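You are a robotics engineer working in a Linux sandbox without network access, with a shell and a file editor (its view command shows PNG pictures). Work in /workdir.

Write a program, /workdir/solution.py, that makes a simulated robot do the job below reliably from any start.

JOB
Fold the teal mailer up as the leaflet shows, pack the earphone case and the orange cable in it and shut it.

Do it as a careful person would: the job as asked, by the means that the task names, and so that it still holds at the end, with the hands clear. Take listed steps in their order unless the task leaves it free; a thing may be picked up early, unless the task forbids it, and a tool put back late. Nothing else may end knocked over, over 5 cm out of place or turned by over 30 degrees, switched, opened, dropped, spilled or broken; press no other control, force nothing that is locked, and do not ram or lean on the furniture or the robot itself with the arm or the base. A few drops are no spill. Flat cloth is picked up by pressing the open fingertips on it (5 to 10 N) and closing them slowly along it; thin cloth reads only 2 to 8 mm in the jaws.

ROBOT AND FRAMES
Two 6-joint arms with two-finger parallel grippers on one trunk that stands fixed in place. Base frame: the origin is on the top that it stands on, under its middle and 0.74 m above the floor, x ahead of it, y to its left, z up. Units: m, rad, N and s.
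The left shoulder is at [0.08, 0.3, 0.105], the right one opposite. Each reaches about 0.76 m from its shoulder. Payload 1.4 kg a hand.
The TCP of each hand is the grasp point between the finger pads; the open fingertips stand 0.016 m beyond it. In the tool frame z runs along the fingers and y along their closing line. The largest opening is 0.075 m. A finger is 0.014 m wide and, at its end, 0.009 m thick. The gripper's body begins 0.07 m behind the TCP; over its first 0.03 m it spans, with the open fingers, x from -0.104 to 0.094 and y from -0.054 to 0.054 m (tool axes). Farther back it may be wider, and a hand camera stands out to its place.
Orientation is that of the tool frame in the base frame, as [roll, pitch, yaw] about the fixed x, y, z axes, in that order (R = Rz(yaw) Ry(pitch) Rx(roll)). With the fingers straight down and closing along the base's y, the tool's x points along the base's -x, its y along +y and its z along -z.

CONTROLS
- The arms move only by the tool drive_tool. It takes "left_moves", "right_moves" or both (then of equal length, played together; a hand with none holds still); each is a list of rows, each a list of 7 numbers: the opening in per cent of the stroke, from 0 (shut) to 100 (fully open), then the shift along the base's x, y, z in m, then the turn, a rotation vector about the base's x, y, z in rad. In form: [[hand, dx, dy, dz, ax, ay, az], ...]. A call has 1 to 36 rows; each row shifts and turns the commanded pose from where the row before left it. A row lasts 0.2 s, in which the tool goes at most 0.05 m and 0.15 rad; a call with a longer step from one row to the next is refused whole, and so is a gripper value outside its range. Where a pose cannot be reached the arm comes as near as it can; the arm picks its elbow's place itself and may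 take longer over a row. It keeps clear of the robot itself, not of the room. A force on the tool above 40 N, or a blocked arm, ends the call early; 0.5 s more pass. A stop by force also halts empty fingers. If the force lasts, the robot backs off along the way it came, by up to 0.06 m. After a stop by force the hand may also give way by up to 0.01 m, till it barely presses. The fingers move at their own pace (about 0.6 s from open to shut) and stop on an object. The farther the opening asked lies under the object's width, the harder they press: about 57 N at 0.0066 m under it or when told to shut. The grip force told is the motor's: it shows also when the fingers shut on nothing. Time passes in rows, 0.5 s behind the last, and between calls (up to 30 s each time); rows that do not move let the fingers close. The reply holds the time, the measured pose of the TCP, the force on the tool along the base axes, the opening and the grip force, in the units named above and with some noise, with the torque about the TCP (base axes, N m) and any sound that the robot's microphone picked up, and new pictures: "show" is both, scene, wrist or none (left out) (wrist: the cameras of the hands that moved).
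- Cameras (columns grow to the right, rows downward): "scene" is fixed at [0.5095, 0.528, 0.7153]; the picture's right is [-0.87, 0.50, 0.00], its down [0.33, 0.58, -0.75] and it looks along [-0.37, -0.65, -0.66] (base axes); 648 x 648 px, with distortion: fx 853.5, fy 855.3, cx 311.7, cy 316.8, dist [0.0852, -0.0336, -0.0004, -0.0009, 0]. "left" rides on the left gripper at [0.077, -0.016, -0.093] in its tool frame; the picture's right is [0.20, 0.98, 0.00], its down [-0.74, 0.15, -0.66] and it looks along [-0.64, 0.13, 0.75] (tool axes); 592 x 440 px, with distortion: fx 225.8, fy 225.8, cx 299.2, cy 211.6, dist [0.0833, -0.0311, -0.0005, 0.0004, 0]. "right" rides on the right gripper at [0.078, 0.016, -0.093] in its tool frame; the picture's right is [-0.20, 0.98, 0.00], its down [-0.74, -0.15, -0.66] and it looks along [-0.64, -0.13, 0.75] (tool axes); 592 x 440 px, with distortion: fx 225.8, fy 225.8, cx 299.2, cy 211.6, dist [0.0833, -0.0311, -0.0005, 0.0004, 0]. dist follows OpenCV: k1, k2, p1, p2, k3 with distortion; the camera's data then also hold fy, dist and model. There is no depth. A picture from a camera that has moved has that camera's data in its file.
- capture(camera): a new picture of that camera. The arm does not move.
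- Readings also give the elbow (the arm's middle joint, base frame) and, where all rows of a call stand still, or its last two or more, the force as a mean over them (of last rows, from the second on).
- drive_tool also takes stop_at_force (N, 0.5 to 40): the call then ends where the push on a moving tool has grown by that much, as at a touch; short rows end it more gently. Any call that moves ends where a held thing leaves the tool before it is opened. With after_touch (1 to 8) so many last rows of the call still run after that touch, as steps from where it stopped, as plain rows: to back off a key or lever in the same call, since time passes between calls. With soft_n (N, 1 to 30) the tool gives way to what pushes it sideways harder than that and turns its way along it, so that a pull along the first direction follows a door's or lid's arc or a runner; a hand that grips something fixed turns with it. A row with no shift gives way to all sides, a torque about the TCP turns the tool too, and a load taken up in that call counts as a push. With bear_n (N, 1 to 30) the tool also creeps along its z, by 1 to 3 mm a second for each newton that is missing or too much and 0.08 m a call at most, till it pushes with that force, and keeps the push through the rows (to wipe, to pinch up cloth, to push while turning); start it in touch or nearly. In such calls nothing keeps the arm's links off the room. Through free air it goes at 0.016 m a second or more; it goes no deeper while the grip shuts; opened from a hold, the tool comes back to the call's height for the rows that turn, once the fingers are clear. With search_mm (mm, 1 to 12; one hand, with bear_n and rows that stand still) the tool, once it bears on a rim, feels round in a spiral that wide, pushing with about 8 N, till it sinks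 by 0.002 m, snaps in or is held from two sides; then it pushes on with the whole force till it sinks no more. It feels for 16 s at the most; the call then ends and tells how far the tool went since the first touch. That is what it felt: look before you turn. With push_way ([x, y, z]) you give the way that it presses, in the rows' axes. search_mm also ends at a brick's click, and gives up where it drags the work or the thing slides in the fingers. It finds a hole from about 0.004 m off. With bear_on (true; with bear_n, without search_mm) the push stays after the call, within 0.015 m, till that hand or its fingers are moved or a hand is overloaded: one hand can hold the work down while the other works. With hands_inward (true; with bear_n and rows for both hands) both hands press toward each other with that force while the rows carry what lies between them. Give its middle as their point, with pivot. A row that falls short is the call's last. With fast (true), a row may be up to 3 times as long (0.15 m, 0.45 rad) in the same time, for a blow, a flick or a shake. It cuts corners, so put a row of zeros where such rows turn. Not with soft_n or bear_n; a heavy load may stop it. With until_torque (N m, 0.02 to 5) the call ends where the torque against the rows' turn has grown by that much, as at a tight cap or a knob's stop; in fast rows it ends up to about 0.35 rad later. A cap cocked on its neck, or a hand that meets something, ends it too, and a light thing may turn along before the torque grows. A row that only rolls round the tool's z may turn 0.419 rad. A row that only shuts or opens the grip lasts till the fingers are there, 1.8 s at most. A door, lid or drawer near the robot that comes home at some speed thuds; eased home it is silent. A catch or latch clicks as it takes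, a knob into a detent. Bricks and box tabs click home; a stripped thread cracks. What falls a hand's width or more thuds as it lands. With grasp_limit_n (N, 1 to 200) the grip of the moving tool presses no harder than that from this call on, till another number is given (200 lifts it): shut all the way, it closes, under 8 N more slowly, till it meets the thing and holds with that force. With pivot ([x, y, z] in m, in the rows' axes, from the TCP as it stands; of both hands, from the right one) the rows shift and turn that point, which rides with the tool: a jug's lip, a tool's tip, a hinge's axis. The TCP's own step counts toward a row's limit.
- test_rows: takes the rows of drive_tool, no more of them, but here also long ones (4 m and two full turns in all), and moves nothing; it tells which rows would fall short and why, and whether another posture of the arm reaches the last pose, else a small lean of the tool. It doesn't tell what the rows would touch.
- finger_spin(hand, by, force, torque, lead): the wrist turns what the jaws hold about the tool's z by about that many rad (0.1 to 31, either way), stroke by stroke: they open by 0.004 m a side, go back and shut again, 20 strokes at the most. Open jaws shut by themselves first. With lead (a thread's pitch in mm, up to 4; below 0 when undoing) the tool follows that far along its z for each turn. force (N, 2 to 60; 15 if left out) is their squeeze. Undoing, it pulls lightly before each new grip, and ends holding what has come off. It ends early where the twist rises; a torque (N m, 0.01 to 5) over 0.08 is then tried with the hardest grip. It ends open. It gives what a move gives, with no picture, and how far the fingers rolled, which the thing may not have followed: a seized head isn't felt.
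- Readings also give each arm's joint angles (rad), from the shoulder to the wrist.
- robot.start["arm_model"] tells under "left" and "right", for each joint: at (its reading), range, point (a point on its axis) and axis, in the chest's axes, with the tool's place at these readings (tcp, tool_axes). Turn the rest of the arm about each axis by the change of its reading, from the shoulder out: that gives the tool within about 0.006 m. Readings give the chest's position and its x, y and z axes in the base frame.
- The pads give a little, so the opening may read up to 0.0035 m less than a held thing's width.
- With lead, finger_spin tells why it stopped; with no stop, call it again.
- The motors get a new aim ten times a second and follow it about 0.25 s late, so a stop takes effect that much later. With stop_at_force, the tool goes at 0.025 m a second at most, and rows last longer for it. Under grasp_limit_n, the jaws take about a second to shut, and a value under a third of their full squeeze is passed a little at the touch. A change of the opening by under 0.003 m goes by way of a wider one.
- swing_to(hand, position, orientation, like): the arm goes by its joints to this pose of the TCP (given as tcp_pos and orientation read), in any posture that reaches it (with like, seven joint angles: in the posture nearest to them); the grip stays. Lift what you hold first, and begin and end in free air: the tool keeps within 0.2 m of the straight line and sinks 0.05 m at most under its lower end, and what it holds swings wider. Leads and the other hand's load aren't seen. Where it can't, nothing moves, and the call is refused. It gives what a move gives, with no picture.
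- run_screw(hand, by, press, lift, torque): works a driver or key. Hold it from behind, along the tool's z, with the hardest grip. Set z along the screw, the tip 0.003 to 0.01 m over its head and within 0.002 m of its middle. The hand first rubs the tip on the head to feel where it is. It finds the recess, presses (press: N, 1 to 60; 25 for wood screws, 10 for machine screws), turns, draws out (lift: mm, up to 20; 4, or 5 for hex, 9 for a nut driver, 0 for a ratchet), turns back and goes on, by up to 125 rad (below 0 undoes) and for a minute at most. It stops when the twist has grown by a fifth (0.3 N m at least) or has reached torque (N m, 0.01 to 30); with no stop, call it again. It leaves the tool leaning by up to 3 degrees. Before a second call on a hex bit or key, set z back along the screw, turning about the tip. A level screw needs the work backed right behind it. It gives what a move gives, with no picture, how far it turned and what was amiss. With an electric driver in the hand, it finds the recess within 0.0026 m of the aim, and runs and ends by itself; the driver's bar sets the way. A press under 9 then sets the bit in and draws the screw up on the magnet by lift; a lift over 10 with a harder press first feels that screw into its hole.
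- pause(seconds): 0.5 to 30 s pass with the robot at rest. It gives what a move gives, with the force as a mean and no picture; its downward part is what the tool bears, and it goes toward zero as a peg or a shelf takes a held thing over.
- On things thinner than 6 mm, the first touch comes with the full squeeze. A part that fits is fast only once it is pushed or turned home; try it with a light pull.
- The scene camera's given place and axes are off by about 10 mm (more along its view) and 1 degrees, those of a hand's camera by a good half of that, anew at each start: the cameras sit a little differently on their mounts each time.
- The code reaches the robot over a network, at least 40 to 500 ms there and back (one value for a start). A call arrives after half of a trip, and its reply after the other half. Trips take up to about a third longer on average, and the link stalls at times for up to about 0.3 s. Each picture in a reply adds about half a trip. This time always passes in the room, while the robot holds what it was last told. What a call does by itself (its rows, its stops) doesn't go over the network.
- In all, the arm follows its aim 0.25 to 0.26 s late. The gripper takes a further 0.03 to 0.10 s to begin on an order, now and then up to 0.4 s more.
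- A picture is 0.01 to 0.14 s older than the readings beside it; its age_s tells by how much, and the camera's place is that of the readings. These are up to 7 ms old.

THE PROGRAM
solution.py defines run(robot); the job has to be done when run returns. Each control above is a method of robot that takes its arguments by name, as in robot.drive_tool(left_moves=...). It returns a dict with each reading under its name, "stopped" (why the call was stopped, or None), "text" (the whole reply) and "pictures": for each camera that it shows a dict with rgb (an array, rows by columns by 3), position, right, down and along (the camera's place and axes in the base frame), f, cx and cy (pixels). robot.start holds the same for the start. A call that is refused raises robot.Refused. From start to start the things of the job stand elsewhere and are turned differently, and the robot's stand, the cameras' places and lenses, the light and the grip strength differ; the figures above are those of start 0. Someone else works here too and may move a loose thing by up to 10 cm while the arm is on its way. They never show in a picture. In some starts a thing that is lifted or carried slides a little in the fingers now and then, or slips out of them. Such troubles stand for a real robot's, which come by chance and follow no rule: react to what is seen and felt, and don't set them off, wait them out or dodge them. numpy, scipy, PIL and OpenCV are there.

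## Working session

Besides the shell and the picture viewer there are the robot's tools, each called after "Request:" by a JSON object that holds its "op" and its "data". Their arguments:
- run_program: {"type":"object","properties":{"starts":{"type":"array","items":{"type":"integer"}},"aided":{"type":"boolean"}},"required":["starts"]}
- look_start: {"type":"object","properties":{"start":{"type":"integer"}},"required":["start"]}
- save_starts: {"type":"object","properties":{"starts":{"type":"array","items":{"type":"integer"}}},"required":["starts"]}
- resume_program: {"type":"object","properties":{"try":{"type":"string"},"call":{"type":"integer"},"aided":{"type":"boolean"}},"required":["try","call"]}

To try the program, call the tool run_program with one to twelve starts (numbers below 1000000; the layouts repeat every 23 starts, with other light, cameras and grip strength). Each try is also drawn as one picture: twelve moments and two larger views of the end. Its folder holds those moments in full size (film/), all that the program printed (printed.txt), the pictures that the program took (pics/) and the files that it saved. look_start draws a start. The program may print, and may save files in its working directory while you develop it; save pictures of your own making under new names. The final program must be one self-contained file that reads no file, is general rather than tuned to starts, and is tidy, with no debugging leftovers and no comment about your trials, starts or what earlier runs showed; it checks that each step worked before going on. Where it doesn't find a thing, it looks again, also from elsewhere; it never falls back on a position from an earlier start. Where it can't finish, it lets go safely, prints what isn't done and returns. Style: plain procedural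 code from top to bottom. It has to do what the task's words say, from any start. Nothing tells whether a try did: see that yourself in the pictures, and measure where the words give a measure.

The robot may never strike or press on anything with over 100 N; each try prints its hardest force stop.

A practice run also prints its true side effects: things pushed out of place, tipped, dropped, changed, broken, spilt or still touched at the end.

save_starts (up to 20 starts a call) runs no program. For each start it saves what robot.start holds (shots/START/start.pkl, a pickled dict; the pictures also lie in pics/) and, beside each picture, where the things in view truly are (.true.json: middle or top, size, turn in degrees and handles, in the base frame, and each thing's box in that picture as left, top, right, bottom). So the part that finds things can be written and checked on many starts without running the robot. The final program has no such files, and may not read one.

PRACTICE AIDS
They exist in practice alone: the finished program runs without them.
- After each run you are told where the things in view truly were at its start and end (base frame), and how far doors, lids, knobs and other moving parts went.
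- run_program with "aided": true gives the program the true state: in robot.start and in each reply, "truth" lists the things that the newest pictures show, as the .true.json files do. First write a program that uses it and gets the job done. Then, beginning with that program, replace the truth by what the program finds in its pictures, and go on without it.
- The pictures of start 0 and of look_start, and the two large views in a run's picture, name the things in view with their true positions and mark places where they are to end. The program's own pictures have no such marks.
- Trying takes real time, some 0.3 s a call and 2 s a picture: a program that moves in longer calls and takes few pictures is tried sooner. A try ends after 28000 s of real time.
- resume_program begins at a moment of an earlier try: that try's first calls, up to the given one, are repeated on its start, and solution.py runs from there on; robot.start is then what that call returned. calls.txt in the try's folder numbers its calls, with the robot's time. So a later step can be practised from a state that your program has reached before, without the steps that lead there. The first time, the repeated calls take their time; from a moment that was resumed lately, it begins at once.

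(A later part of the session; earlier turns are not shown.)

```bash
cd /workdir; cat src/b_vision.py src/c_find.py
```

```text
# ---------------------------------------------------------------- pictures

def sample_blank():
    """A map of the flat blank (2 cells a mm), points along the panels' rims and points on them."""
    chart = np.full((840, 940), -1, np.int8)
    rim = []
    for k, (_, _, _, outline) in enumerate(PANELS.values()):
        corners = np.array(outline, float)
        cv2.fillPoly(chart, [np.round(16 * (corners[:, ::-1] + [235, 295])).astype(np.int32)], k, shift=3)
        sense = np.sign(cv2.contourArea(corners.astype(np.float32), True))
        for a, b in zip(corners, np.roll(corners, -1, 0)):
            length = np.linalg.norm(b - a)
            count = max(1, int(length / 4))
            outward = sense * np.array([b[1] - a[1], a[0] - b[0]]) / length
            rim += [(k, *(a + (b - a) * (i + 0.5) / count), 0, *outward, 0) for i in range(count)]
    cells = np.mgrid[10:840:28, 8:940:28].reshape(2, -1).T
    cells = cells[chart[tuple(cells.T)] >= 0]
    rim = np.array(rim)
    return (chart, rim[:, 0].astype(int), rim[:, 1:4], rim[:, 4:],
            chart[tuple(cells.T)], np.c_[cells / 2 - [295, 235], np.full(len(cells), CARD / 2)])


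CHART, RIM_PANEL, RIM, RIM_OUTWARD, SPOT_PANEL, SPOTS = sample_blank()
FOLLOWS = np.eye(len(KEYS), dtype=bool)          # [a, b]: panel a moves with the crease of b
for _child, _parent in enumerate(PARENTS[1:], 1):
    FOLLOWS[_child] |= FOLLOWS[_parent]
CORNERS = np.array([(*corner, CARD / 2) for panel in PANELS.values() for corner in panel[3]])
CORNER_PANEL = np.repeat(range(len(KEYS)), [len(panel[3]) for panel in PANELS.values()])
CUBE = np.array([(x, y, z) for x in (-1, 1) for y in (-1, 1) for z in (-1, 1)])


def make_view(s, picture):
    """A picture without its distortion, with colour maps and the readings that go with it."""
    lens = np.array([[picture['f'], 0, picture['cx']], [0, picture.get('fy', picture['f']), picture['cy']], [0, 0, 1]])
    rgb = cv2.undistort(picture['rgb'], lens, np.array(picture.get('dist', np.zeros(5)), float))
    red, green, blue = cv2.split(cv2.GaussianBlur(rgb.astype(np.float32), (0, 0), 0.7) + 6)
    axes = Rotation.from_matrix(np.c_[picture['right'], picture['down'], picture['along']]).as_matrix()
    view = dict(side=s, lens=lens, camera=frame(axes, 1000 * np.array(picture['position'])), rgb=(red, green, blue),
                teal=np.log(green / red) - 2 * np.maximum(0, np.log(blue / green) - 0.15),
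                joints={h: read_joints(h) for h in (1, -1)}, widths={h: read_width(h) for h in (1, -1)})
    view['hidden'] = robot_mask(view) | cv2.dilate(np.uint8(rgb.max(2) == 0), np.ones((7, 7)))
    return view


def take(*sides):
    """New views from these cameras, once the arms have come to rest."""
    wait(0.5)
    return [make_view(s, S['robot'].capture(camera=NAME[s])['pictures'][NAME[s]]) for s in sides]


def camera(view, errors=None, slack=0):
    """The camera's true frame, and how it moves with each joint's error and with those of its mount."""
    s = view['side']
    errors = S['errors'][s] if errors is None else errors
    pose = view['camera'] @ frame(Rotation.from_rotvec(np.radians(errors[9:])).as_matrix(), errors[6:9])
    twists = np.zeros((6, 6))
    if s:
        tips, twists, _ = forward(s, view['joints'][s] + np.radians(errors[:6] + slack))
        pose = tips @ np.linalg.inv(forward(s, view['joints'][s])[0]) @ pose
    axes = pose[:3, :3].T
    return pose, np.r_[np.radians(twists), np.c_[axes, 0 * axes], np.radians(np.c_[np.cross(pose[:3, 3], axes), axes])]


def project(view, pose, points):
    """The pixels of points, and their depths."""
    seen = (points - pose[:3, 3]) @ pose[:3, :3] @ view['lens'].T
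    return seen[..., :2] / np.maximum(seen[..., 2:], 1), seen[..., 2]


def pick(image, pixels, outside=0):
    """The image's values at these pixels."""
    flat = np.clip(pixels, -9, 9999).reshape(-1, pixels.shape[-2], 2).astype(np.float32)
    if not flat.size:
        return np.zeros(pixels.shape[:-1])
    values = cv2.remap(image, flat, None, cv2.INTER_LINEAR, borderMode=cv2.BORDER_CONSTANT, borderValue=outside)
    return values.reshape(pixels.shape[:-1])


def robot_mask(view):
    """Where the robot itself may stand in the picture."""
    finger = np.array([(7, 0, -1), (7, 4, -1), (-7, 0, -1), (-7, 4, -1), (8, 12, -28),
                       (10, 0, -84), (10, 20, -84), (-62, 0, -84), (-62, 20, -84)])
    solids = [CUBE * [42, 42, 40] + [0, 0, 40], CUBE * [20, 20, 400] + [0, 0, 400]]
    for s in (1, -1):
        tips, _, links = forward(s, view['joints'][s] + joint_errors(s))
        parts = [(finger + [0, view['widths'][s] / 2, 0]) * [1, side, 1] for side in (1, -1)]
        parts.append(CUBE * [36, 54, 20] + [-18, 0, -105])
        if s != view['side']:
            parts += [CUBE * [55, 20, 22] + [45, -16 * s, -125], CUBE * [32, 32, 45] + [0, 0, -140]]
            hubs = carried(links, S['arm'][s]['points'])
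            solids += [np.r_[a + 30 * CUBE, b + 30 * CUBE] for a, b in zip(hubs, hubs[1:])]
        solids += [carried(tips, part) for part in parts]
    mask, pose = np.zeros(view['teal'].shape, np.uint8), camera(view)[0]
    for solid in solids:
        pixels, depths = project(view, pose, solid)
        if (depths > 10).sum() > 2:
            cv2.fillConvexPoly(mask, cv2.convexHull(pixels[depths > 10].astype(np.int32)), 1)
    return cv2.dilate(mask, np.ones((11, 11)))


def first_hit(frames, eye, points):
    """How far along the way from the eye to each point the mailer is first met (1 is at the point)."""
    eyes = np.einsum('kji,kj->ki', frames[:, :3, :3], eye - frames[:, :3, 3])
    ways = (points - eye) @ frames[:, :3, :3]
    shares = (CARD * (eyes[:, 2:] > CARD / 2) - eyes[:, 2:]) / (ways[..., 2] + 1e-9)
    cells = 2 * (eyes[:, None, :2] + shares[..., None] * ways[..., :2] + [295, 235])
    cells = np.clip(np.round(cells), 0, np.array(CHART.shape) - 1).astype(int)
    met = (CHART[cells[..., 0], cells[..., 1]] == np.arange(len(frames))[:, None]) & (shares > 0)
    return np.where(met, shares, np.inf).min(0)


def visible_rim(view, pose, frames):
    """The rim points in sight: panel, place, pixel, the picture's outward direction there,
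    pixels a mm along the rim, and whether no card lies behind."""
    eye, parts = pose[:3, 3], frames[RIM_PANEL]
    upper = np.einsum('kj,kj->k', frames[:, :3, 2], eye - frames[:, :3, 3]) > CARD / 2
    points = carried(parts, RIM + np.outer(upper[RIM_PANEL], CARD * Z))
    outward = np.einsum('nij,nj->ni', parts[:, :3, :3], RIM_OUTWARD)
    along = np.cross(parts[:, :3, 2], outward)
    pixels, depths = project(view, pose, points)
    across = (project(view, pose, points + along)[0] - pixels)[:, ::-1] * [1, -1]
    scale = np.linalg.norm(across, axis=1) + 1e-9
    spread = ((project(view, pose, points + outward)[0] - pixels) * across).sum(1) / scale
    i = np.flatnonzero((depths > 25) & (np.abs(spread) > 0.08) & (pick(view['hidden'], pixels, 1) == 0))
    hits = first_hit(frames, eye, points[i] - outward[i])
    i = i[(hits > 0.99) & np.isfinite(hits)]
    aside = np.cross(points[i] - eye, along[i])
    aside *= (np.sign((aside * outward[i]).sum(1)) / np.linalg.norm(aside, axis=1))[:, None]
    free = np.isinf(first_hit(frames, eye, points[i] + aside * np.maximum(2, 3 * depths[i, None] / view['lens'][0, 0])))
    return RIM_PANEL[i], points[i], pixels[i], across[i] * (np.sign(spread) / scale)[i, None], scale[i], free


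def find_edges(view, pixels, across, reach):
    """How many pixels beyond each rim point the teal ends, and whether it does within reach."""
    offsets = np.arange(-reach - 3, reach + 4.)
    lines = pixels[:, None] + offsets[:, None] * across[:, None]
    teal = pick(view['teal'], lines) > 0.4
    level = pick(view['rgb'][1] - view['rgb'][0], lines)
    fall = level[:, :-2] - level[:, 2:]
    ends = teal[:, :-6] & ~teal[:, 6:] & (pick(view['hidden'], lines, 1)[:, 3:-3] == 0)
    score = ends * np.clip(fall[:, 2:-2] / np.maximum(level[:, :-6] + 8, 8), 0, 1) * (1 - np.abs(offsets[3:-3]) / (2 * reach))
    best, n = score.argmax(1), np.arange(len(pixels))
    before, peak, after = fall[n, best + 1], fall[n, best + 2], fall[n, best + 3]
    fine = np.clip((before - after) / np.minimum(2 * (before - 2 * peak + after), -1e-3), -1, 1)
    return offsets[best + 3] + fine, score[n, best] > 0.1


def fit(views, doubt, reaches=(18, 12, 8, 5, 4, 4), learn=False):
    """Bring the mailer's place and creases to where the views show them; doubt is by how many
    degrees each crease may be off. With learn, the errors of joints and mounts are kept too.
    Returns the share of the mailer's outline that is found where it should be."""
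    n, sides = 3 + len(KEYS), list(NAME)
    prior = np.r_[S['place'], S['angles'], *S['errors'].values(), np.zeros(6 * len(views))]
    weights = np.diag(np.r_[30, 30, 10, np.maximum(doubt, 0.01), np.ones(36), np.full(6 * len(views), 0.2)] ** -2.)
    weights[n:n + 36, n:n + 36] = S['certainty']
    x = prior.copy()
    for reach in reaches:
        frames, hinges = folded(x[3:n], x[:3])
        whole = np.array([[1, 0, 0, 0, 0, 0], [0, 1, 0, 0, 0, 0], np.radians([x[1], -x[0], 0, 0, 0, 1])])
        slopes, misses, trusts, expected = [], [], [], 1e-9
        for k, view in enumerate(views):
            own, play = n + 12 * sides.index(view['side']), n + 36 + 6 * k
            pose, twists = camera(view, x[own:own + 12], x[play:play + 6])
            panel, points, pixels, across, scale, free = visible_rim(view, pose, frames)
            miss, found = find_edges(view, pixels, across, reach)
            pull = np.stack([((project(view, pose, points + 0.1 * e)[0] - pixels) * across).sum(1) / 0.1 for e in (X, Y, Z)], 1)
            wrench = np.c_[pull, np.cross(points, pull)]
            slope = np.zeros((len(points), len(x)))
            slope[:, :3] = wrench @ whole.T
            slope[:, 3:n] = np.radians(wrench @ hinges.T) * FOLLOWS[panel]
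            slope[:, own:own + 12] = -wrench @ twists.T
            slope[:, play:play + 6] = slope[:, own:own + 6]
            trust, used = np.minimum(1, scale / 1.5), found & free
            slopes.append(slope[used]), misses.append(miss[used]), trusts.append(trust[used])
            expected += trust[free].sum()
        slope, miss, trust = np.concatenate(slopes), np.concatenate(misses), np.concatenate(trusts)
        change, spread = np.zeros(len(x)), max(reach / 5, 0.8)
        for _ in range(6):
            weight = trust / (1 + ((miss - slope @ change) / spread) ** 2) / (2 * spread) ** 2
            certainty = slope.T @ (slope * weight[:, None]) + weights
            change = np.linalg.solve(certainty, slope.T @ (weight * miss) + weights @ (prior - x))
        x += change
    unsure = np.linalg.inv(certainty)
    S.update(place=x[:3], angles=x[3:n], unsure=np.sqrt(np.diag(unsure))[:n])
    if learn:
        S['errors'] = dict(zip(sides, x[n:n + 36].reshape(3, 12)))
        S['certainty'] = np.linalg.inv(unsure[n:n + 36, n:n + 36])
    return trust[np.abs(miss - slope @ change) < 1.5].sum() / expected


def evidence(view):
    """1 where the picture is teal, 0 where the robot may hide the mailer, -1 elsewhere."""
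    return cv2.GaussianBlur(np.where(view['teal'] > 0.4, 1, view['hidden'] - 1.).astype(np.float32), (0, 0), 3)


def silhouette(view, pose, frames):
    """The mailer's shape in the picture, at a quarter of its size."""
    shape = np.zeros(np.array(view['teal'].shape) // 4, np.uint8)
    seen = (carried(frames[CORNER_PANEL], CORNERS) - pose[:3, 3]) @ pose[:3, :3] @ view['lens'].T
    for corners in np.split(seen, np.flatnonzero(np.diff(CORNER_PANEL)) + 1):
        if corners[:, 2].min() < 15:
            shares = np.linspace(0, 1, 12)[:, None]
            corners = (corners[:, None] + shares * (np.roll(corners, -1, 0) - corners)[:, None]).reshape(-1, 3)
            corners = corners[corners[:, 2] >= 15]
        if len(corners) > 2:
            cv2.fillPoly(shape, [(4 * (corners[:, :2] / corners[:, 2:] - 1.5)).astype(np.int32)], 1, shift=4)
    return shape


def match(views, starts, doubt):
    """From each start (place and creases), climb to where the mailer's shape covers the teal
    best, and keep the best. Returns the share of the teal that this explains."""
    maps = [cv2.resize(evidence(view), None, fx=0.25, fy=0.25, interpolation=cv2.INTER_AREA) for view in views]
    maps = [teal / max(teal[teal > 0].sum(), 600) for teal in maps]
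    poses = [camera(view)[0] for view in views]
    spread = np.r_[20, 20, 8, doubt]
    loose = np.flatnonzero(spread > 4)

    def worth(x):
        frames = folded(x[3:], x[:3])[0]
        covered = sum((teal * silhouette(view, pose, frames)).sum() for view, pose, teal in zip(views, poses, maps))
        return covered - 0.006 * np.log1p(((x - starts[0])[loose] / spread[loose]) ** 2).sum()

    ends = []
    for x in starts:
        best = worth(x)
        for size in (1.6, 0.8, 0.8, 0.4, 0.4, 0.2):
            for k in loose:
                for step in np.outer([1, -1], size * spread[k] * np.eye(len(x))[k]):
                    while (gain := worth(x + step) - best) > 0:
                        x, best = x + step, best + gain
        ends.append((best, x))
    best, x = max(ends, key=lambda end: end[0])
    S.update(place=x[:3], angles=x[3:])
    return best / (sum(teal[teal > 0].sum() for teal in maps) + 1e-9)


def search(views, centre, spans, steps):
    """Put the mailer at that place of a grid where it covers the most teal."""
    spots = carried(folded(S['angles'])[0][SPOT_PANEL], SPOTS)
    xs, ys, yaws = (c + np.arange(-span, span + 1, step) for c, span, step in zip(centre, spans, steps))
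    shifts = np.array([(x, y, 0) for x in xs for y in ys])
    scores = np.zeros((len(yaws), len(shifts)))
    for view in views:
        pose, teal = camera(view)[0], evidence(view)
        for i, yaw in enumerate(yaws):
            scores[i] += pick(teal, project(view, pose, shifts[:, None] + spots @ turn(Z, yaw).T)[0]).sum(1)
    i, j = np.unravel_index(scores.argmax(), scores.shape)
    S['place'] = np.array([*shifts[j, :2], yaws[i]], float)


def forget_errors():
    """Start from joints that read true and cameras that sit as told, neither of which is sure."""
    hand = [2.5] * 6 + [3, 3, 5, 0.6, 0.6, 0.6]
    S['errors'] = {s: np.zeros(12) for s in NAME}
    S['certainty'] = np.diag(np.array(hand + hand + [1] * 6 + [10, 10, 20, 1, 1, 1]) ** -2.)


def judge(views, side, expected):
    before, angles, doubt = S['angles'], S['angles'].copy(), np.full(len(KEYS), 3.)
    for name, degrees in expected.items():
        for s in [side] if side else [1, -1]:
            angles[index(name.replace('_', ' '), s)], doubt[index(name.replace('_', ' '), s)] = degrees, 15
    doubt[0] = 0
    starts = [np.r_[S['place'], angles]] + [np.r_[S['place'], (before + angles) / 2], np.r_[S['place'], before]] * bool(expected)
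    covered = match(views, starts, doubt)
    S['coarse'] = np.r_[S['place'], S['angles']]
    return covered, fit(views, doubt, (12, 8, 5, 4, 4))


def look(side=0, **expected):
    """Look at the mailer from where the hands are. The creases named have been worked on and
    should stand at about these angles."""
    S['views'] = take(1, -1, 0)
    return judge(S['views'], side, expected)


def angle(name, s=1):
    return S['angles'][index(name, s)]


# ---------------------------------------------------------------- the table and the loose things

TABLE = np.moveaxis(np.mgrid[-60:480:2., -700:600:2.], 0, -1)
SIZES = {'earphone case': (62, 46, 20), 'orange cable': (102, 29, 19)}


def from_above(view, image, z, outside=0):
    """The image as a map of the level plane at height z."""
    pixels, depths = project(view, camera(view)[0], np.dstack([TABLE, np.full(TABLE.shape[:2], z)]))
    return np.where(depths > 20, pick(image.astype(np.float32), pixels, outside), outside)


def table_edge(views):
    """The x at which the table's pale top meets the red strip along its front."""
    places = []
    for view in views:
        red, green, blue = view['rgb']
        strip = from_above(view, (red > 1.55 * green) & (view['hidden'] == 0), 0) > 0.5
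        top = from_above(view, (np.abs(np.log(red / green)) < 0.25) & (green > 70) & (view['hidden'] == 0), 0) > 0.5
        meets = top[:-12] & top[3:-9] & ~strip[5:-7] & strip[6:-6] & strip[9:-3] & (np.abs(TABLE[6:-6, :, 1]) < 300)
        places += list(TABLE[6:-6][meets][:, 0] - 1)
    places = [x for x in places if x > 220]
    if len(places) < 30:
        raise Trouble("the table's front edge is not in sight")
    return np.median(places)


def spot(thing, views):
    """(x, y, yaw, share in sight) of the thing in the view that shows most of it, or None."""
    length, width, height = SIZES[thing]
    best = None
    for view in views:
        red, green, blue = view['rgb']
        warm, yellow = np.log(red / green), np.log(green / blue)
        if thing == 'earphone case':
            coloured = (yellow < -0.22) & (warm > 0.02) & (warm - yellow > 0.42)
        else:
            coloured = (warm > 0.33) & (yellow > 0.45) & (yellow > 0.7 * warm)
        layers = [cv2.morphologyEx(np.uint8(from_above(view, coloured, z) > 0.5), cv2.MORPH_CLOSE, np.ones((6, 6)))
                  for z in (0.3 * height, 0.75 * height)]
        ground = cv2.morphologyEx(layers[0] & layers[1] & (TABLE[..., 0] < S['edge']), cv2.MORPH_OPEN, np.ones((3, 3)))
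        count, labels = cv2.connectedComponents(ground)
        for label in range(1, count):
            cells = TABLE[labels == label]
            (x, y), (a, b), yaw = cv2.minAreaRect(cells.astype(np.float32))
            a, b, yaw = (a, b, yaw) if a > b else (b, a, yaw + 90)
            share = 4 * len(cells) / (length * width)
            worth = min(share, 0.7) - 0.1 * (view['side'] == 0) - np.hypot(*(view['camera'][:2, 3] - (x, y))) / 5000
            if share > 0.1 and a < 1.4 * length and b < width + 22 and (best is None or worth > best[0]):
                best = worth, np.array([x, y, yaw, share])
```

```bash
cd /workdir; cat src/d_steps.py
```

```text
# ---------------------------------------------------------------- poses and moves that the steps share

def both(pose, *args):
    return pose(1, *args) | pose(-1, *args)


def watch(s):
    return at(s, (20, 165, 125), lean(90, 15, -90), OPEN)


def aside(s):
    return goal(s, (260, 290 * s, 140), lean(90 * s, 5, -70 * s), OPEN)


def ready(s, width=0):
    return at(s, (0, 200, 100), lean(90, 45, -50), width)


def along_wall(s, point, tilt, pitch, gap, width=None, push=(0, 0, 0)):
    """Jaws across a side wall; the inner pad's tip goes to the point while they are gap apart."""
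    return at(s, point, turn(X, -tilt) @ turn(Y, pitch) @ DOWN, gap if width is None else width, -gap / 2, push)


def sideways(s, point, width, pad=0, roll=0, tilt=61, toward=90, push=(0, 0, 0)):
    """The hand comes from the side with its jaws along u."""
    return at(s, point, turn(Y, roll) @ lean(toward, tilt, toward - 180), width, pad, push)


def spring(stiffness, degrees, arm):
    """The force that holds a crease of this stiffness (N m per rad) at an angle, at this arm."""
    return 1000 * stiffness * np.radians(0.46 * degrees + 5) * np.clip(degrees / 20, 0, 1) / arm


def press_down(pose, force, above=25):
    """Hold the card to the table; pose(z, force) gives the hand."""
    move(pose(above), slow(pose(2), 8), slow(pose(2, force), 8))


def push_home(s, step):
    """Push ever harder, until the fingertips have come to the step's goal."""
    pose, width, push = step[s]
    for share in (0.4, 0.7, 1, 1.3, 1.6):
        move(step | {s: (pose, width, share * push)}, speed=12)
        if (pose[:3, 3] - fingertips(s)[:3, 3]) @ push < 2 * np.linalg.norm(push):
            break


def shutting(pose):
    """Steps that shut the jaws gently; pose(width) gives the hand."""
    return [lasting(pose(34), 2)] + [pose(width) for width in (27, 21, 16, 11, 7, 4, 0, 0)]


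def carry(target, hands, parts=5):
    """Slide the mailer to a new place; hands() gives the poses that hold it."""
    start, steps = S['place'], []
    for share in np.arange(1, parts + 1) / parts:
        S['place'] = start + share * (np.array(target) - start)
        steps.append(hands())
    move(*steps, speed=10)


def front_grip(s, width=0, z=22, v=45, u=57.5, force=0, against=0):
    return at(s, (u, v, z), lean(82, 37, -90), width, push=(-against, 0, -force))


def grip_front(s):
    move(front_grip(s, OPEN, 95, 90), front_grip(s, OPEN, 85), slow(front_grip(s, OPEN), 20),
         *shutting(lambda width: front_grip(s, width)))


def release_front(s):
    move(slow(front_grip(s), 12), *[front_grip(s, width) for width in (8, 15, 22, 30)],
         front_grip(s, 30, 90), front_grip(s, 30, 100, 130, 40))


# ---------------------------------------------------------------- getting ready

def calibrate(postures, views):
    """Learn the errors of the joints and cameras from views of the flat blank."""
    for posture in postures:
        move(posture)
        views = views + take(1, -1)
    search(views[:3], S['place'], (15, 15, 6), (15, 15, 6))
    if fit(views, np.zeros(len(KEYS)), (45, 35, 25, 18, 12, 8, 5, 4, 4), learn=True) < 0.7:
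        raise Trouble('the views of the flat mailer do not agree')
    S['edge'] = table_edge(views)
    S['views'] = views
    for s in (1, -1):
        take_stock(s)


def find_blank():
    forget_errors()
    S.update(place=np.array([250., 0, 0]), angles=np.zeros(len(KEYS)))
    move(both(lambda s: at(s, (0, 290, 150), lean(90, 5, -80), OPEN)))
    views = take(1, -1, 0)
    search(views, (220, -40, 0), (120, 220, 56), (20, 20, 8))
    found = S['place']
    S['place'] = np.array([max(found[0], 250), np.clip(found[1], -130, 100), 0])
    postures = [both(lambda s: at(s, (0, 160, 110), lean(90, 10, -70), OPEN)),
                both(lambda s: at(s, (10, 150, 90), lean(90, 35, -40), OPEN)),
                both(lambda s: at(s, (-10, 110, 100), DOWN, OPEN))]
    S['place'] = found
    calibrate(postures, views)


def find(thing):
    """Where the thing lies; the hands look round for it if need be."""
    seen = spot(thing, S['views'])
    for x, y in ((260, 290), (260, 420), (240, 180), (300, 500)):
        if seen is not None and seen[3] > 0.4:
            return seen
        move(*[goal(s, (x, s * y, 140), lean(90 * s, 5, -70 * s), OPEN) for s in (1, -1)])
        S['views'] = take(1, -1, 0)
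        seen = spot(thing, S['views'])
    raise Trouble(f'the {thing} is not in sight')


def reachable(s, steps):
    """Whether the hand can take these poses without meeting its limits or the robot."""
    rows, q, last = [], S['posture'][s], S['sent'][s]
    for step in steps:
        pose = step[s][0]
        q = inverse(s, pose, q)
        tips, asked = forward(s, q)[0], command(s, q, np.zeros(3))
        if np.linalg.norm(tips[:3, 3] - pose[:3, 3]) > 2 or np.linalg.norm(turn_between(tips, pose)) > 0.05:
            return False
        rows.append([100., *map(float, (asked[:3, 3] - last[:3, 3]) / 1000), *map(float, turn_between(last, asked))])
        last = asked
    return 'every row is in reach' in S['robot'].test_rows(**{NAME[s] + '_moves': rows})['text']


def pick_up(thing, s, grips):
    """Take the thing with hand s. A grip is (the hand's turn against the thing's length, the yaw
    that the hand should be near). Returns the grip's turn and the hand's rotation."""
    seen = find(thing)
    for _ in range(4):
        for (against, near), tilt in ((grip, tilt) for grip in grips for tilt in (0, 12, 25, 38)):
            yaw = (seen[2] + against - near + 90) % 180 - 90 + near
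            rotation = lean(yaw, tilt, yaw)
            over = lambda z, width=OPEN: goal(s, (*(seen[:2] + (z - 10) * np.tan(np.radians(tilt / 2)) * turn(Z, yaw)[:2, 0]), z), rotation, width)
            if reachable(s, [over(70), over(35), over(4)]):
                break
        else:
            raise Trouble(f'the {thing} cannot be reached')
        move(over(70))
        last, S['views'] = seen, take(s)
        seen = find(thing)
        if np.hypot(*(seen - last)[:2]) < 6 and abs((seen[2] - last[2] + 90) % 180 - 90) < 8:
            break
    move(over(30), slow(over(4), 10))
    move(lasting(over(4, 0), 5), grasp_limit_n=30)
    move(over(70, 0), speed=20)
    if not holds(thing, s):
        move(lasting(over(70), 3), grasp_limit_n=200)
        S['views'] = take(s)
        raise Trouble(f'the {thing} is not in the hand')
    return against, rotation


def holds(thing, s):
    return read_width(s) > 0.35 * SIZES[thing][1]


def park_case():
    """Set the case down where the mailer does not pass and the left hand can take it later."""
    x, y, yaw, _ = find('earphone case')
    if y < 0 or (x > 190 and y > 275 and abs(yaw % 180 - 90) < 30):
        return
    against, rotation = pick_up('earphone case', 1, [(0, -60), (90, 0)])
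    facing = -rotation[:, 0]
    rotation = turn(Z, against - 80 - np.degrees(np.arctan2(facing[1], facing[0]))) @ rotation
    over = lambda z, width=0: goal(1, (232, 295, z), rotation, width)
    move(over(70), over(20), slow(over(3), 8), speed=30)
    move(lasting(over(3, OPEN), 4), slow(over(70, OPEN), 20), grasp_limit_n=200)


def drag(target):
    """Take the flat blank by the rims of its front ears and slide it."""
    beside = lambda v, z: both(lambda s: at(s, (82, v, z), DOWN))
    move(beside(168, 70), beside(168, 25), slow(beside(168, -4), 8), slow(beside(132, -4), 10))
    carry(target, lambda: beside(132, -4))
    move(beside(170, -4), beside(170, 60), speed=20)


def bring_to_edge():
    """Lay the blank so that its front wall sticks out over the table's edge."""
    drag((S['edge'] - 22, 32, 0))
    move(both(lambda s: at(s, (0, 170, 110), lean(90, 10, -80), OPEN)))
    views = take(1, -1, 0)
    search(views, S['place'], (100, 100, 24), (20, 20, 8))
    calibrate([both(lambda s: at(s, (-40, 110, 110), DOWN, OPEN)),
               both(lambda s: along_wall(s, (0, 110, 70), 30, 22, 50)),
               both(lambda s: at(s, (-30, 200, 70), lean(90, 50, -30), OPEN)),
               both(lambda s: at(s, (0, 150, 60), lean(90, 37, -90), OPEN)),
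               both(ready, OPEN)], views)
    move(both(watch))


# ---------------------------------------------------------------- the front and back walls

def raise_back():
    """Tip the blank on the table's edge, slip a finger under the lid's wing and swing the lid over."""
    def lever(z):
        return at(1, (104, 60, z), lean(150, 15, -30))

    def anchor(u, v):
        return lambda z, force=0: at(1, (u, v, z), lean(88, 54, 0), push=(0, 0, -force))

    def finger(point, tilt, roll, push=(0, 0, 0), toward=90):
        return at(-1, point, lean(toward, tilt, toward - 90 + roll), OPEN, 37, push)

    def lift(degrees, arm, v, tilt, roll, off, stiffness=0.5, toward=90):
        point, way = on('back', -56.5 - arm, v, off, back=degrees)
        return finger(point, tilt, roll, way * spring(stiffness, degrees, arm), toward)

    middle, side = anchor(8, 60), anchor(14, 112)
    move(lever(70) | ready(-1, OPEN), lever(25) | finger((-90, 165, 70), 30, 0),
         finger((-160, 155, 35), 62, 10), finger((-168, 155, 12), 66, 10))
    move(lever(-19), speed=6)
    move(finger((-170, 105, 12), 66, 10), speed=15)
    move(slow(lever(25), 8), middle(45))
    press_down(middle, 25)
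    move(lift(20, 112, 98, 66, 20, 4), lift(40, 110, 95, 66, 38, 1), lift(62, 108, 92, 66, 55, -2),
         lift(85, 105, 90, 66, 68, -5), lift(105, 102, 88, 66, 75, -8), lift(85, 105, 90, 66, 68, -5, 0.3),
         lift(62, 108, 90, 66, 55, -2, 0), lift(50, 108, 88, 66, 48, 2, 0), speed=15)
    move(slow(middle(4), 15), middle(16), side(16))
    press_down(side, 25, 16)
    move(lift(62, 108, 84, 66, 55, -2, 0.2), lift(85, 105, 80, 66, 68, -5), lift(105, 102, 74, 66, 75, -8),
         lift(122, 100, 70, 64, 78, -9), lift(138, 98, 70, 60, 80, -10), lift(152, 98, 70, 56, 80, -10), speed=15)
    move(lift(122, 100, 72, 64, 78, -5, 0.2), lift(100, 102, 76, 66, 75, -2, 0), lift(85, 105, 80, 66, 68, 3, 0),
         lift(76, 108, 95, 66, 65, 10, 0, 92), lift(76, 108, 170, 66, 65, 10, 0, 95), speed=12)
    move(finger((-20, 210, 100), 40, 30, toward=92), slow(side(4), 15), side(30), both(ready), both(watch))
    look(back=72, wing=6)


def raise_front():
    def anchor(z, force=0):
        return at(1, (-15, -15, z), lean(92, 30, -90), push=(0, 0, -force))

    def fold(degrees, toward, tilt, arm, off, stiffness=0.45):
        point, way = on('front', 56.5 + arm, 35, off, front=degrees)
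        return at(-1, point, lean(toward, tilt, 0), push=way * spring(stiffness, degrees, arm))

    move(at(-1, (100, 150, 70), lean(100, 35, 0)) | at(1, (30, 100, 40), lean(92, 42, -45)),
         at(1, (10, 40, 30), lean(92, 33, -82)), at(-1, (138, 50, 20), lean(88, 62, 0)) | anchor(25))
    press_down(anchor, 22)
    move(at(-1, (136, 35, -28), lean(88, 62, 0)), at(-1, (110, 35, -28), lean(74, 64, 0)), speed=20)
    move(fold(0, 74, 64, 54, 20), fold(30, 75, 64, 52, 12), fold(60, 75, 62, 50, 8), fold(90, 72, 58, 50, 8),
         fold(115, 72, 54, 48, 8), fold(135, 75, 50, 48, 7), fold(155, 77, 48, 50, 6, 0.5), speed=12)
    push_home(-1, fold(164, 77, 48, 50, 4, 0.8))
    wait(10)
    move(fold(135, 80, 47, 48, 9, 0), fold(110, 80, 47, 48, 11, 0), fold(85, 80, 47, 48, 13, 0),
         fold(80, 80, 47, 95, 13, 0), speed=15)
    move(slow(anchor(4), 15), anchor(40), at(1, (0, 60, 85), lean(90, 34, -85)),
         at(1, (0, 150, 95), lean(90, 45, -50)) | at(-1, (20, 200, 100), lean(95, 45, -30)), both(watch))
    look(front=94, front_ear=-15)


def set_back():
    """Bend the back wall far over by itself, so that it stays upright."""
    def anchor(z, force=0, v=122):
        return at(1, (-2, v, z), lean(90, 54, 0), push=(0, 0, -force))

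    def fold(degrees, toward, tilt, off, stiffness=0.45):
        point, way = on('back', -104.5, 60, off, back=degrees)
        return at(-1, point, lean(toward, tilt, -90), push=way * spring(stiffness, degrees, 48))

    move(both(ready), anchor(70, v=150) | at(-1, (-85, 200, 70), lean(125, 58, -70)),
         anchor(25) | at(-1, (-98, 165, 42), lean(148, 62, -90)))
    press_down(anchor, 24)
    move(at(-1, (-98, 60, 42), lean(150, 62, -90)), speed=25)
    move(fold(72, 150, 62, 8, 0), fold(90, 145, 56, 8, 0.1), fold(108, 140, 48, 8, 0.2), fold(125, 135, 38, 7, 0.3),
         fold(140, 130, 30, 6), fold(155, 125, 25, 5, 0.55), fold(172, 122, 22, 5, 0.6), speed=12)
    wait(10)
    move(fold(135, 130, 32, 7, 0), fold(110, 140, 48, 9, 0), fold(85, 145, 56, 11, 0),
         at(-1, (-88, 60, 46), lean(145, 58, -90)), speed=15)
    move(at(-1, (-88, 170, 48), lean(140, 58, -90)), at(-1, (-40, 210, 100), lean(100, 45, -50)), speed=25)
    move(slow(anchor(4), 15), anchor(30), both(ready), both(watch))
    look(back=94, back_ear=-10, lid=-8)


def nudge_back(s):
    """Push the back wall upright again, while the other hand holds the front wall."""
    def fold(degrees, toward, tilt, off, force=0):
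        point, way = on('back', -104.5, 60, off, back=degrees)
        return at(s, point, lean(toward, tilt, -90), push=force * way) | front_grip(-s, against=0.7 * force)

    move(ready(s), at(s, (-85, 200, 70), lean(125, 58, -70)), at(s, (-98, 165, 42), lean(148, 62, -90)))
    move(at(s, (-98, 60, 42), lean(150, 62, -90)), slow(fold(80, 150, 60, 8), 12), slow(fold(91, 146, 56, 7, 3), 10), speed=25)
    wait(3)
    move(fold(85, 146, 56, 11), at(s, (-88, 60, 46), lean(145, 58, -90)), speed=15)
    move(at(s, (-88, 170, 48), lean(140, 58, -90)), at(s, (-40, 210, 100), lean(100, 45, -50)), speed=25)


# ---------------------------------------------------------------- the ears

def fold_back_ear(s):
    def fold(degrees, off=8, stiffness=0.08, back=86):
        point, way = on('back ear', -72.5, 128, off, back=back, back_ear=degrees)
        return at(s, point, lean(90, 55, -10), push=way * spring(stiffness, degrees, 38))

    move(at(s, (-30, 200, 70), lean(90, 50, -30)), at(s, (-106, 175, 24), lean(90, 55, -10)),
         at(s, (-106, 124, 18), lean(90, 55, -10)))
    move(fold(-35, 14), fold(-10, 12), fold(25, 11), fold(60), fold(90), fold(115), fold(138), speed=12)
    push_home(s, fold(164, 2, 0.1, 80))
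    wait(8)
    move(fold(140, 8, 0), fold(115, 8, 0), fold(90, 14, 0), at(s, (-20, 160, 50), lean(90, 55, -10)), speed=20)


def fold_front_ear(s):
    def finger(point, push=(0, 0, 0)):
        return at(s, point, lean(90, 39, -90), push=push)

    def fold(degrees, off=9, stiffness=0.07):
        point, way = on('front ear', 78.5, 130, off, front=89, front_ear=degrees)
        return finger(point, way * spring(stiffness, degrees, 40))

    move(at(s, (10, 165, 90), lean(90, 48, -50)), finger((50, 150, 90)), finger((100, 130, 85)), finger((100, 127, 22)))
    move(fold(-10, 12), fold(25), fold(60), fold(90), fold(115), fold(135), speed=12)
    push_home(s, fold(150, 7))
    wait(7)
    move(fold(135, 9, 0), fold(115, 9, 0), fold(90, 14, 0), finger((15, 130, 40)), speed=20)
    move(finger((15, 160, 100)))


def fold_ears(s):
    grip_front(-s)
    move(ready(s))
    fold_back_ear(s)
    fold_front_ear(s)
    if s < 0:
        nudge_back(s)
    release_front(-s)
    move(both(watch))
    look(side=s, back=85, back_ear=92, front_ear=92)


# ---------------------------------------------------------------- the side walls

def flatten_wing(s):
    """Push the lid's wing back out of the side flap's way, while the other hand holds the front wall."""
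    def fold(degrees, off, force=0):
        point, way = on('wing', -176, 118, -CARD - off, back=angle('back'), lid=angle('lid'), wing=degrees)
        return sideways(s, point, 0, push=-force * way)

    bent = angle('wing', s)
    move(sideways(s, (-5, 165, 130), 0), slow(fold(bent, 24), 25), slow(fold(0, 8, 1), 8), slow(fold(-14, 6, 2), 8))
    wait(1)
    move(slow(fold(0, 24), 15), sideways(s, (-5, 185, 125), 0), at(s, (0, 220, 100), lean(95, 48, -35)))


def raise_side(s):
    """Tip the mailer to get a finger under the side flap, stand its outer wall up and bend the rest inward."""
    def finger(v, z):
        return at(s, (12, v, z), lean(90, 58, 0))

    def tipped(degrees):
        rotation = turn(X, -degrees)
        return at(-s, rotation @ [57.5, 45 - 94.5, 22] + 94.5 * Y, rotation @ lean(82, 37, -90))

    def lift(outer, bend, arm, off, tilt, pitch, force, width=0):
        point, way = on('inner', 0, 163.2 + arm, off, outer=outer, top=0.6 * bend, inner=0.4 * bend)
        return along_wall(s, point, tilt, pitch, width, push=way * force)

    grip_front(-s)
    carry((min(320, S['edge'] - 35), 18 * s, 0), lambda: front_grip(-s) | at(s, (0, 220, 100), lean(95, 48, -35)))
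    look()
    if angle('wing', s) > 5:
        flatten_wing(s)
        look(side=s, wing=-3)
    move(finger(245, 50), lasting(slow(finger(245, 15) | tipped(10), 12), 8), slow(finger(200, 15), 12))
    move(lasting(front_grip(-s), 5), front_grip(-s, force=14), speed=8)
    move(lift(25, 6, 34, 16, 58, 5, 0), lift(45, 8, 32, 10, 58, 10, 1), lift(65, 10, 34, 7, 60, 14, 1), speed=12)
    carry((min(297, S['edge'] - 50), 25 * s, 12 * s), lambda: lift(65, 10, 34, 7, 60, 14, 1) | front_grip(-s), 8)
    look(side=s, outer=62, top=5, inner=5)
    move(front_grip(-s, force=14) | lift(70, 10, 37, 6, 60, 20, 1), lasting(lift(75, 10, 39, 5, 60, 22, 1, OPEN), 4),
         lift(90, 14, 42, 3, 60, 24, 1.5, OPEN), speed=12)
    move(curl(s, 35, 25, 56, 25, (0, -2, -1), gap=72), curl(s, 55, 42, 48, 26, (0, -2, -2), slack=2),
         curl(s, 72, 55, 40, 28, (0, -1, -3)), curl(s, 87, 63, 33, 28, (0, -1, -3), u=-6), speed=12)
    release_front(-s)
    move(watch(-s))
    look(side=s, outer=90, top=82, inner=12)


def curl(s, bend, top, tilt, pitch, push, arm=42, u=-4, gap=None, slack=0):
    """The inner pad bends the inner wall, in all by bend, while the outer pad backs the outer wall."""
    point = on('inner', u, 163.2 + arm, outer=90, top=top, inner=bend - top)[0]
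    across, slant = 94.8 + slack - point[1], np.radians(tilt)
    if gap is None:
        gap = across / np.cos(slant) if tilt > 0 else across * np.cos(slant) - (65 - point[2]) * np.sin(slant)
    return lasting(along_wall(s, point, tilt, pitch, min(gap, OPEN), push=push), 2)


def latch_side(s):
    """Roll the inner wall down over the ears and press its tabs into their slots."""
    def clamp(u, width, force, tilt=-5):
        return along_wall(s, (u, 82 - 0.5 * (tilt + 5), 31), tilt, 20, 14, width, -force * turn(Y, 18) @ Z)

    def on_top(z, force=0):
        return along_wall(s, (0, 87, z), 0, 17, 0, push=(0, 0, -force))

    clicks = S['clicks']
    move(curl(s, 98, 72, 24, 27, (0, 0, -3), 42, -8), curl(s, 112, 88, 14, 25, (0, 0, -3), 40, -11),
         curl(s, 125, 95, 7, 23, (0, 0, -4), 38, -13), curl(s, 140, 100, 2, 21, (0, 0, -4), 37, -14))
    for u in (-15, -19, -23):
        move(curl(s, 152, 100, -2, 20, (0, 0, -4), 36, u), curl(s, 160, 100, -5, 20, (0, 0, -4), 35, u))
        move(*[clamp(u, width, 4) for width in (19, 14, 8, 0, 0, 0)])
        if read_width(s) < 11.5:
            move(lasting(clamp(u, 0, 10, -13), 4))
            move(lasting(clamp(u, 0, 14, -22), 4))
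            if S['clicks'] == clicks:
                move(lasting(clamp(u, 0, 20, -12), 5), grasp_limit_n=15)
            move(lasting(clamp(u, 0, 2), 4))
            break
    pose = fingertips(s)
    away = mailer_frame(S['place'])[:3, :3]
    move(lasting(goal(s, pose[:3, 3], pose[:3, :3], 38), 3),
         goal(s, pose[:3, 3] + away @ [14, 5 * s, 45], turn(away[:, 0], -10 * s) @ pose[:3, :3], 38), speed=15,
         grasp_limit_n=200)
    move(watch(s))
    look(side=s, outer=90, top=82, inner=98, back_ear=90, front_ear=90)
    move(lasting(on_top(80), 4), slow(on_top(68), 10), slow(on_top(66, 16), 8))
    move(slow(on_top(70), 15), along_wall(s, (15, 95, 85), 10, 12, 0), watch(s))
    look(side=s, top=88, inner=92)


def roll_side(s):
    raise_side(s)
    latch_side(s)


def centre():
    grip_front(1)
    carry((min(305, S['edge'] - 50), 0, 0), lambda: front_grip(1) | watch(-1))
    release_front(1)
    move(both(watch))
    look()
```

```bash
cd /workdir; cat src/e_close.py src/y_run.py; cat dev/mk.py
```

```text
# ---------------------------------------------------------------- packing

def pack(thing, u, v, pitch):
    """Lay the thing on the mailer's bottom, its length along v."""
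    move(both(aside))
    S['views'] = take(1, -1, 0)
    s = 1 if find(thing)[1] > S['place'][1] else -1
    _, rotation = pick_up(thing, s, [(0, -50 * s)])
    width = read_width(s) + 8

    def inside(share, z, width=0):
        return at(s, (4 + share * (u - 4), v, z), turn(Y, share * pitch) @ lean(90, 0, -90), width)

    move(at(s, (0, 260, 70), lean(90, 0, -80)), at(s, (4, 190, 90), lean(90, 0, -90)), inside(0.2, 90), speed=30)
    move(inside(0.5, 50), inside(0.85, 28), slow(inside(1, 7), 8), speed=15)
    move(lasting(inside(1, 7, width), 4), inside(0.85, 30, width), inside(0.5, 50, width), inside(0.2, 90, width),
         speed=15, grasp_limit_n=200)
    S['views'] = take(s)
    spot(thing, S['views'])
    move(both(watch))
    look()


# ---------------------------------------------------------------- the lid

def on_lid(up, v, off=-1.5, lid=0):
    return on('lid', -119.2 - up, v, off, back=88, lid=lid)[0]


def crease(moment, degrees, arm):
    """The force that bends a fresh crease, which yields at this moment (N m)."""
    return 1000 * moment * np.interp(degrees, (-5, 12, 45, 90, 150), (0, 0.9, 1, 1.2, 1.5)) / arm


def lid_grip(s, push=(0, 0, 0), width=0, v=62, up=42):
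    return sideways(s, on_lid(up, v), width, push=push)


def wing_grip(s, push=(0, 0, 0), width=0):
    return sideways(s, on_lid(44, 58, -3), width, tilt=70, push=push)


def holding(s, push=(0, 0, 0)):
    """A step in which the shut hand stays where it is and pushes."""
    return {s: (S['goal'][s][0], 0, mailer_frame(S['place'])[:3, :3] @ push)}


def grip_lid(s):
    move(lid_grip(s, width=OPEN, v=165, up=75), slow(lid_grip(s, width=OPEN), 20),
         *shutting(lambda width: lid_grip(s, width=width)))


def release_lid(s):
    move(*[lid_grip(s, width=width) for width in (8, 16, 26, 40)], lid_grip(s, width=40, v=165, up=75))


def fold_wing(s, hold):
    """Fold the wing onto the lid and pinch it there, while the other hand holds the lid."""
    def fold(degrees, arm=38, up=54, off=3, load=1):
        point, way = on('wing', -119.2 - up, 82 + arm, off, back=88, wing=degrees)
        push = way * crease(0.09, degrees, arm) * load
        point = point + (6 * push[0] - 1.5 * push[1]) * X
        thick = np.interp(degrees, (70, 110), (9, 0))
        width = np.clip(point[0] - thick - on_lid(up, 0, 0)[0] + min(22, (150 - degrees) * 0.6), 0, OPEN)
        return (sideways(s, point, width, width / 2 + thick, 0, np.interp(degrees, (75, 135), (61, 70)), push=push)
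                | hold(-s, push * [-1, 1, 0]))

    move(sideways(s, (-85, 170, 130), 0, 9), fold(-20, off=10))
    move(fold(0), fold(12), fold(30), speed=10)
    for step in (fold(50), fold(70), fold(90), fold(110, 36, 52), fold(130, 33, 49, load=0.4)):
        move(step, speed=10)
    move(*[wing_grip(s, width=width) | hold(-s) for width in (24, 16, 11, 7, 4, 0, 0)], speed=12)


def release_wing(s):
    def behind(width, v, up=42):
        return sideways(s, on_lid(up, v, 0), width, 2 - width / 2, 0, np.interp(v, (60, 110), (70, 60)))

    move(behind(12, 58), behind(25, 61), behind(40, 67), behind(52, 80), behind(55, 105, 48), behind(55, 160, 75), speed=20)


def break_tuck(s):
    """Push the tuck flap over once, while the other hand holds the lid."""
    def fold(degrees):
        point, way = on('tuck', -269, 5, np.interp(degrees, (0, 90), (1, 6)), back=88, lid=2, tuck=degrees)
        push = way * crease(0.22, degrees, 40)
        return sideways(s, point + push[0] * X, 0, 9, -10, push=push) | holding(-s, push * [-1, 0, 0])

    take_stock(-s)
    rest = holding(-s)
    move(sideways(s, (-82, 160, 200), 0, 9, -10), sideways(s, (-82, 5, 213), 0, 9, -10))
    insist(*map(fold, range(0, 101, 10)), until=lambda: fingertips(s)[2, 3] < 192)
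    move(sideways(s, (-45, 10, 205), 0, 9, -10) | rest, sideways(s, (-50, 30, 235), 0, 9, -10), speed=12)
    move(sideways(s, (-40, 170, 200), OPEN), profile(s))
    look(tuck=48)


def corner(s, lid, tuck, push, slack=0):
    """The front pad's edge lies on the tuck flap and the rear pad's, but for the slack, on the lid."""
    front = on('tuck', -263, 5, back=88, lid=lid, tuck=tuck)[0]
    behind, inward = on('lid', -195, 5, back=88, lid=lid)
    across, _, up = turn(Y, lid - 36).T
    width = min(OPEN, (front - behind) @ inward / (across @ inward) + slack)
    return sideways(s, front + 6 * up, width, width / 2, lid - 36, push=push)


def take_corner(s):
    """Press the tuck flap down until the jaws have the lid's corner between them."""
    def fold(degrees, slack=18):
        return corner(s, 2, degrees, -Z * np.interp(degrees, (45, 100), (0, 5)), slack)

    move(sideways(s, (-40, 170, 200), 60, 30, -20), sideways(s, (-48, 30, 235), 60, 30, -34), fold(25))
    insist(*map(fold, (45, 60, 72, 84, 95, 101)))
    move(lasting(corner(s, 2, 102, -6 * Z, 8), 2), lasting(corner(s, 2, 102, -6 * Z), 3))
    release_wing(-s)
    move(lasting(corner(s, 2, 114, -6 * Z), 4) | profile(-s))
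    look(tuck=112, wing=103)


def profile(s):
    """A pose from which the hand's camera sees the lid and its tuck flap edge on."""
    return sideways(s, (0, 170, 150), OPEN, tilt=55)


def shut_lid(s):
    """Swing the lid down with the tuck flap held in, bearing down on it so that the box stays put."""
    def swing(lid):
        forward, _, outward = turn(Y, lid - 2).T
        return lasting(corner(s, lid, 114, forward - np.interp(lid, (15, 45, 70), (5.5, 3, 2)) * outward), 2)

    def press(lid, width, roll, force):
        return sideways(s, on_lid(78, 5, 4, lid), width, -width / 2 - 2, roll, push=(0, 0, -force))

    for lid in (8, 16, 26, 36, 46, 54, 62, 69, 76):
        move(swing(lid), speed=12)
    look(lid=76, tuck=100)
    move(lasting(press(77, 50, 25, 3), 4))
    move(lasting(press(80, 60, 10, 3), 3), lasting(press(84, 70, 0, 4), 3))
    move(press(92, 70, 0, 8), speed=8)
    wait(8)
    move(slow(sideways(s, (20, 5, 75), 70, -39), 10), sideways(s, (20, 12, 150), 70, -39, tilt=50))
    move(both(watch))
    look(lid=92, tuck=88)


def hold_lid():
    grip_lid(-1)
    carry((min(305, S['edge'] - 50), 0, 0), lambda: lid_grip(-1) | profile(1))
    look()


def fold_wings():
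    fold_wing(1, lid_grip)
    release_lid(-1)
    fold_wing(-1, wing_grip)
    release_wing(1)
    move(profile(1))
    look(wing=90)




# ---------------------------------------------------------------- the job

STAGES = [('find', find_blank), ('park', park_case), ('edge', bring_to_edge), ('back', raise_back), ('front', raise_front), ('setback', set_back),
          ('earsL', lambda: fold_ears(1)), ('earsR', lambda: fold_ears(-1)),
          ('sideL', lambda: raise_side(1)), ('latchL', lambda: latch_side(1)), ('sideR', lambda: raise_side(-1)), ('latchR', lambda: latch_side(-1)), ('centre', centre),
          ('case', lambda: pack('earphone case', 13, 32, -2)), ('cable', lambda: pack('orange cable', -26, 14, 13)),
          ('wings', hold_lid), ('wing2', fold_wings), ('break', lambda: break_tuck(1)), ('corner', lambda: take_corner(1)), ('shut', lambda: shut_lid(1))]
#!/usr/bin/env python3
"""mk.py [truth] [last=stage] [from=run:stage] [skip=a,b]"""
import sys,glob,pickle,base64,zlib
A=dict((a.split('=')+[1])[:2] for a in sys.argv[1:])
src=''.join(open(f).read() for f in sorted(glob.glob('/workdir/src/[a-y]_*.py')))+open('/workdir/dev/truth.py').read()+open('/workdir/dev/shim.py').read()
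res=None
if 'exp' in A: src+=open('/workdir/dev/'+A['exp']+'.py').read()
if 'from' in A:
    r,st=A['from'].split(':'); blobs=[]
    for d in sum((sorted(glob.glob(f'/workdir/runs/{x}*')) for x in r.split(',')),[]):
        s=pickle.load(open(d+'/snaps.pkl','rb'))
        if st in s: blobs.append(s[st]); print(d.split('/')[-1],s[st][2],end='; ')
    res=base64.b64encode(zlib.compress(pickle.dumps(blobs))).decode()
src+=f"\nTRUTH={'truth' in A}\nLAST={A.get('last')!r}\nSKIP={A.get('skip','').split(',')!r}\nPICS={A.get('pics','').split(',')!r}\nRESUME={res!r}\n"
compile(src,'solution.py','exec'); open('/workdir/solution.py','w').write(src); print('built',src.count('\n'))
```

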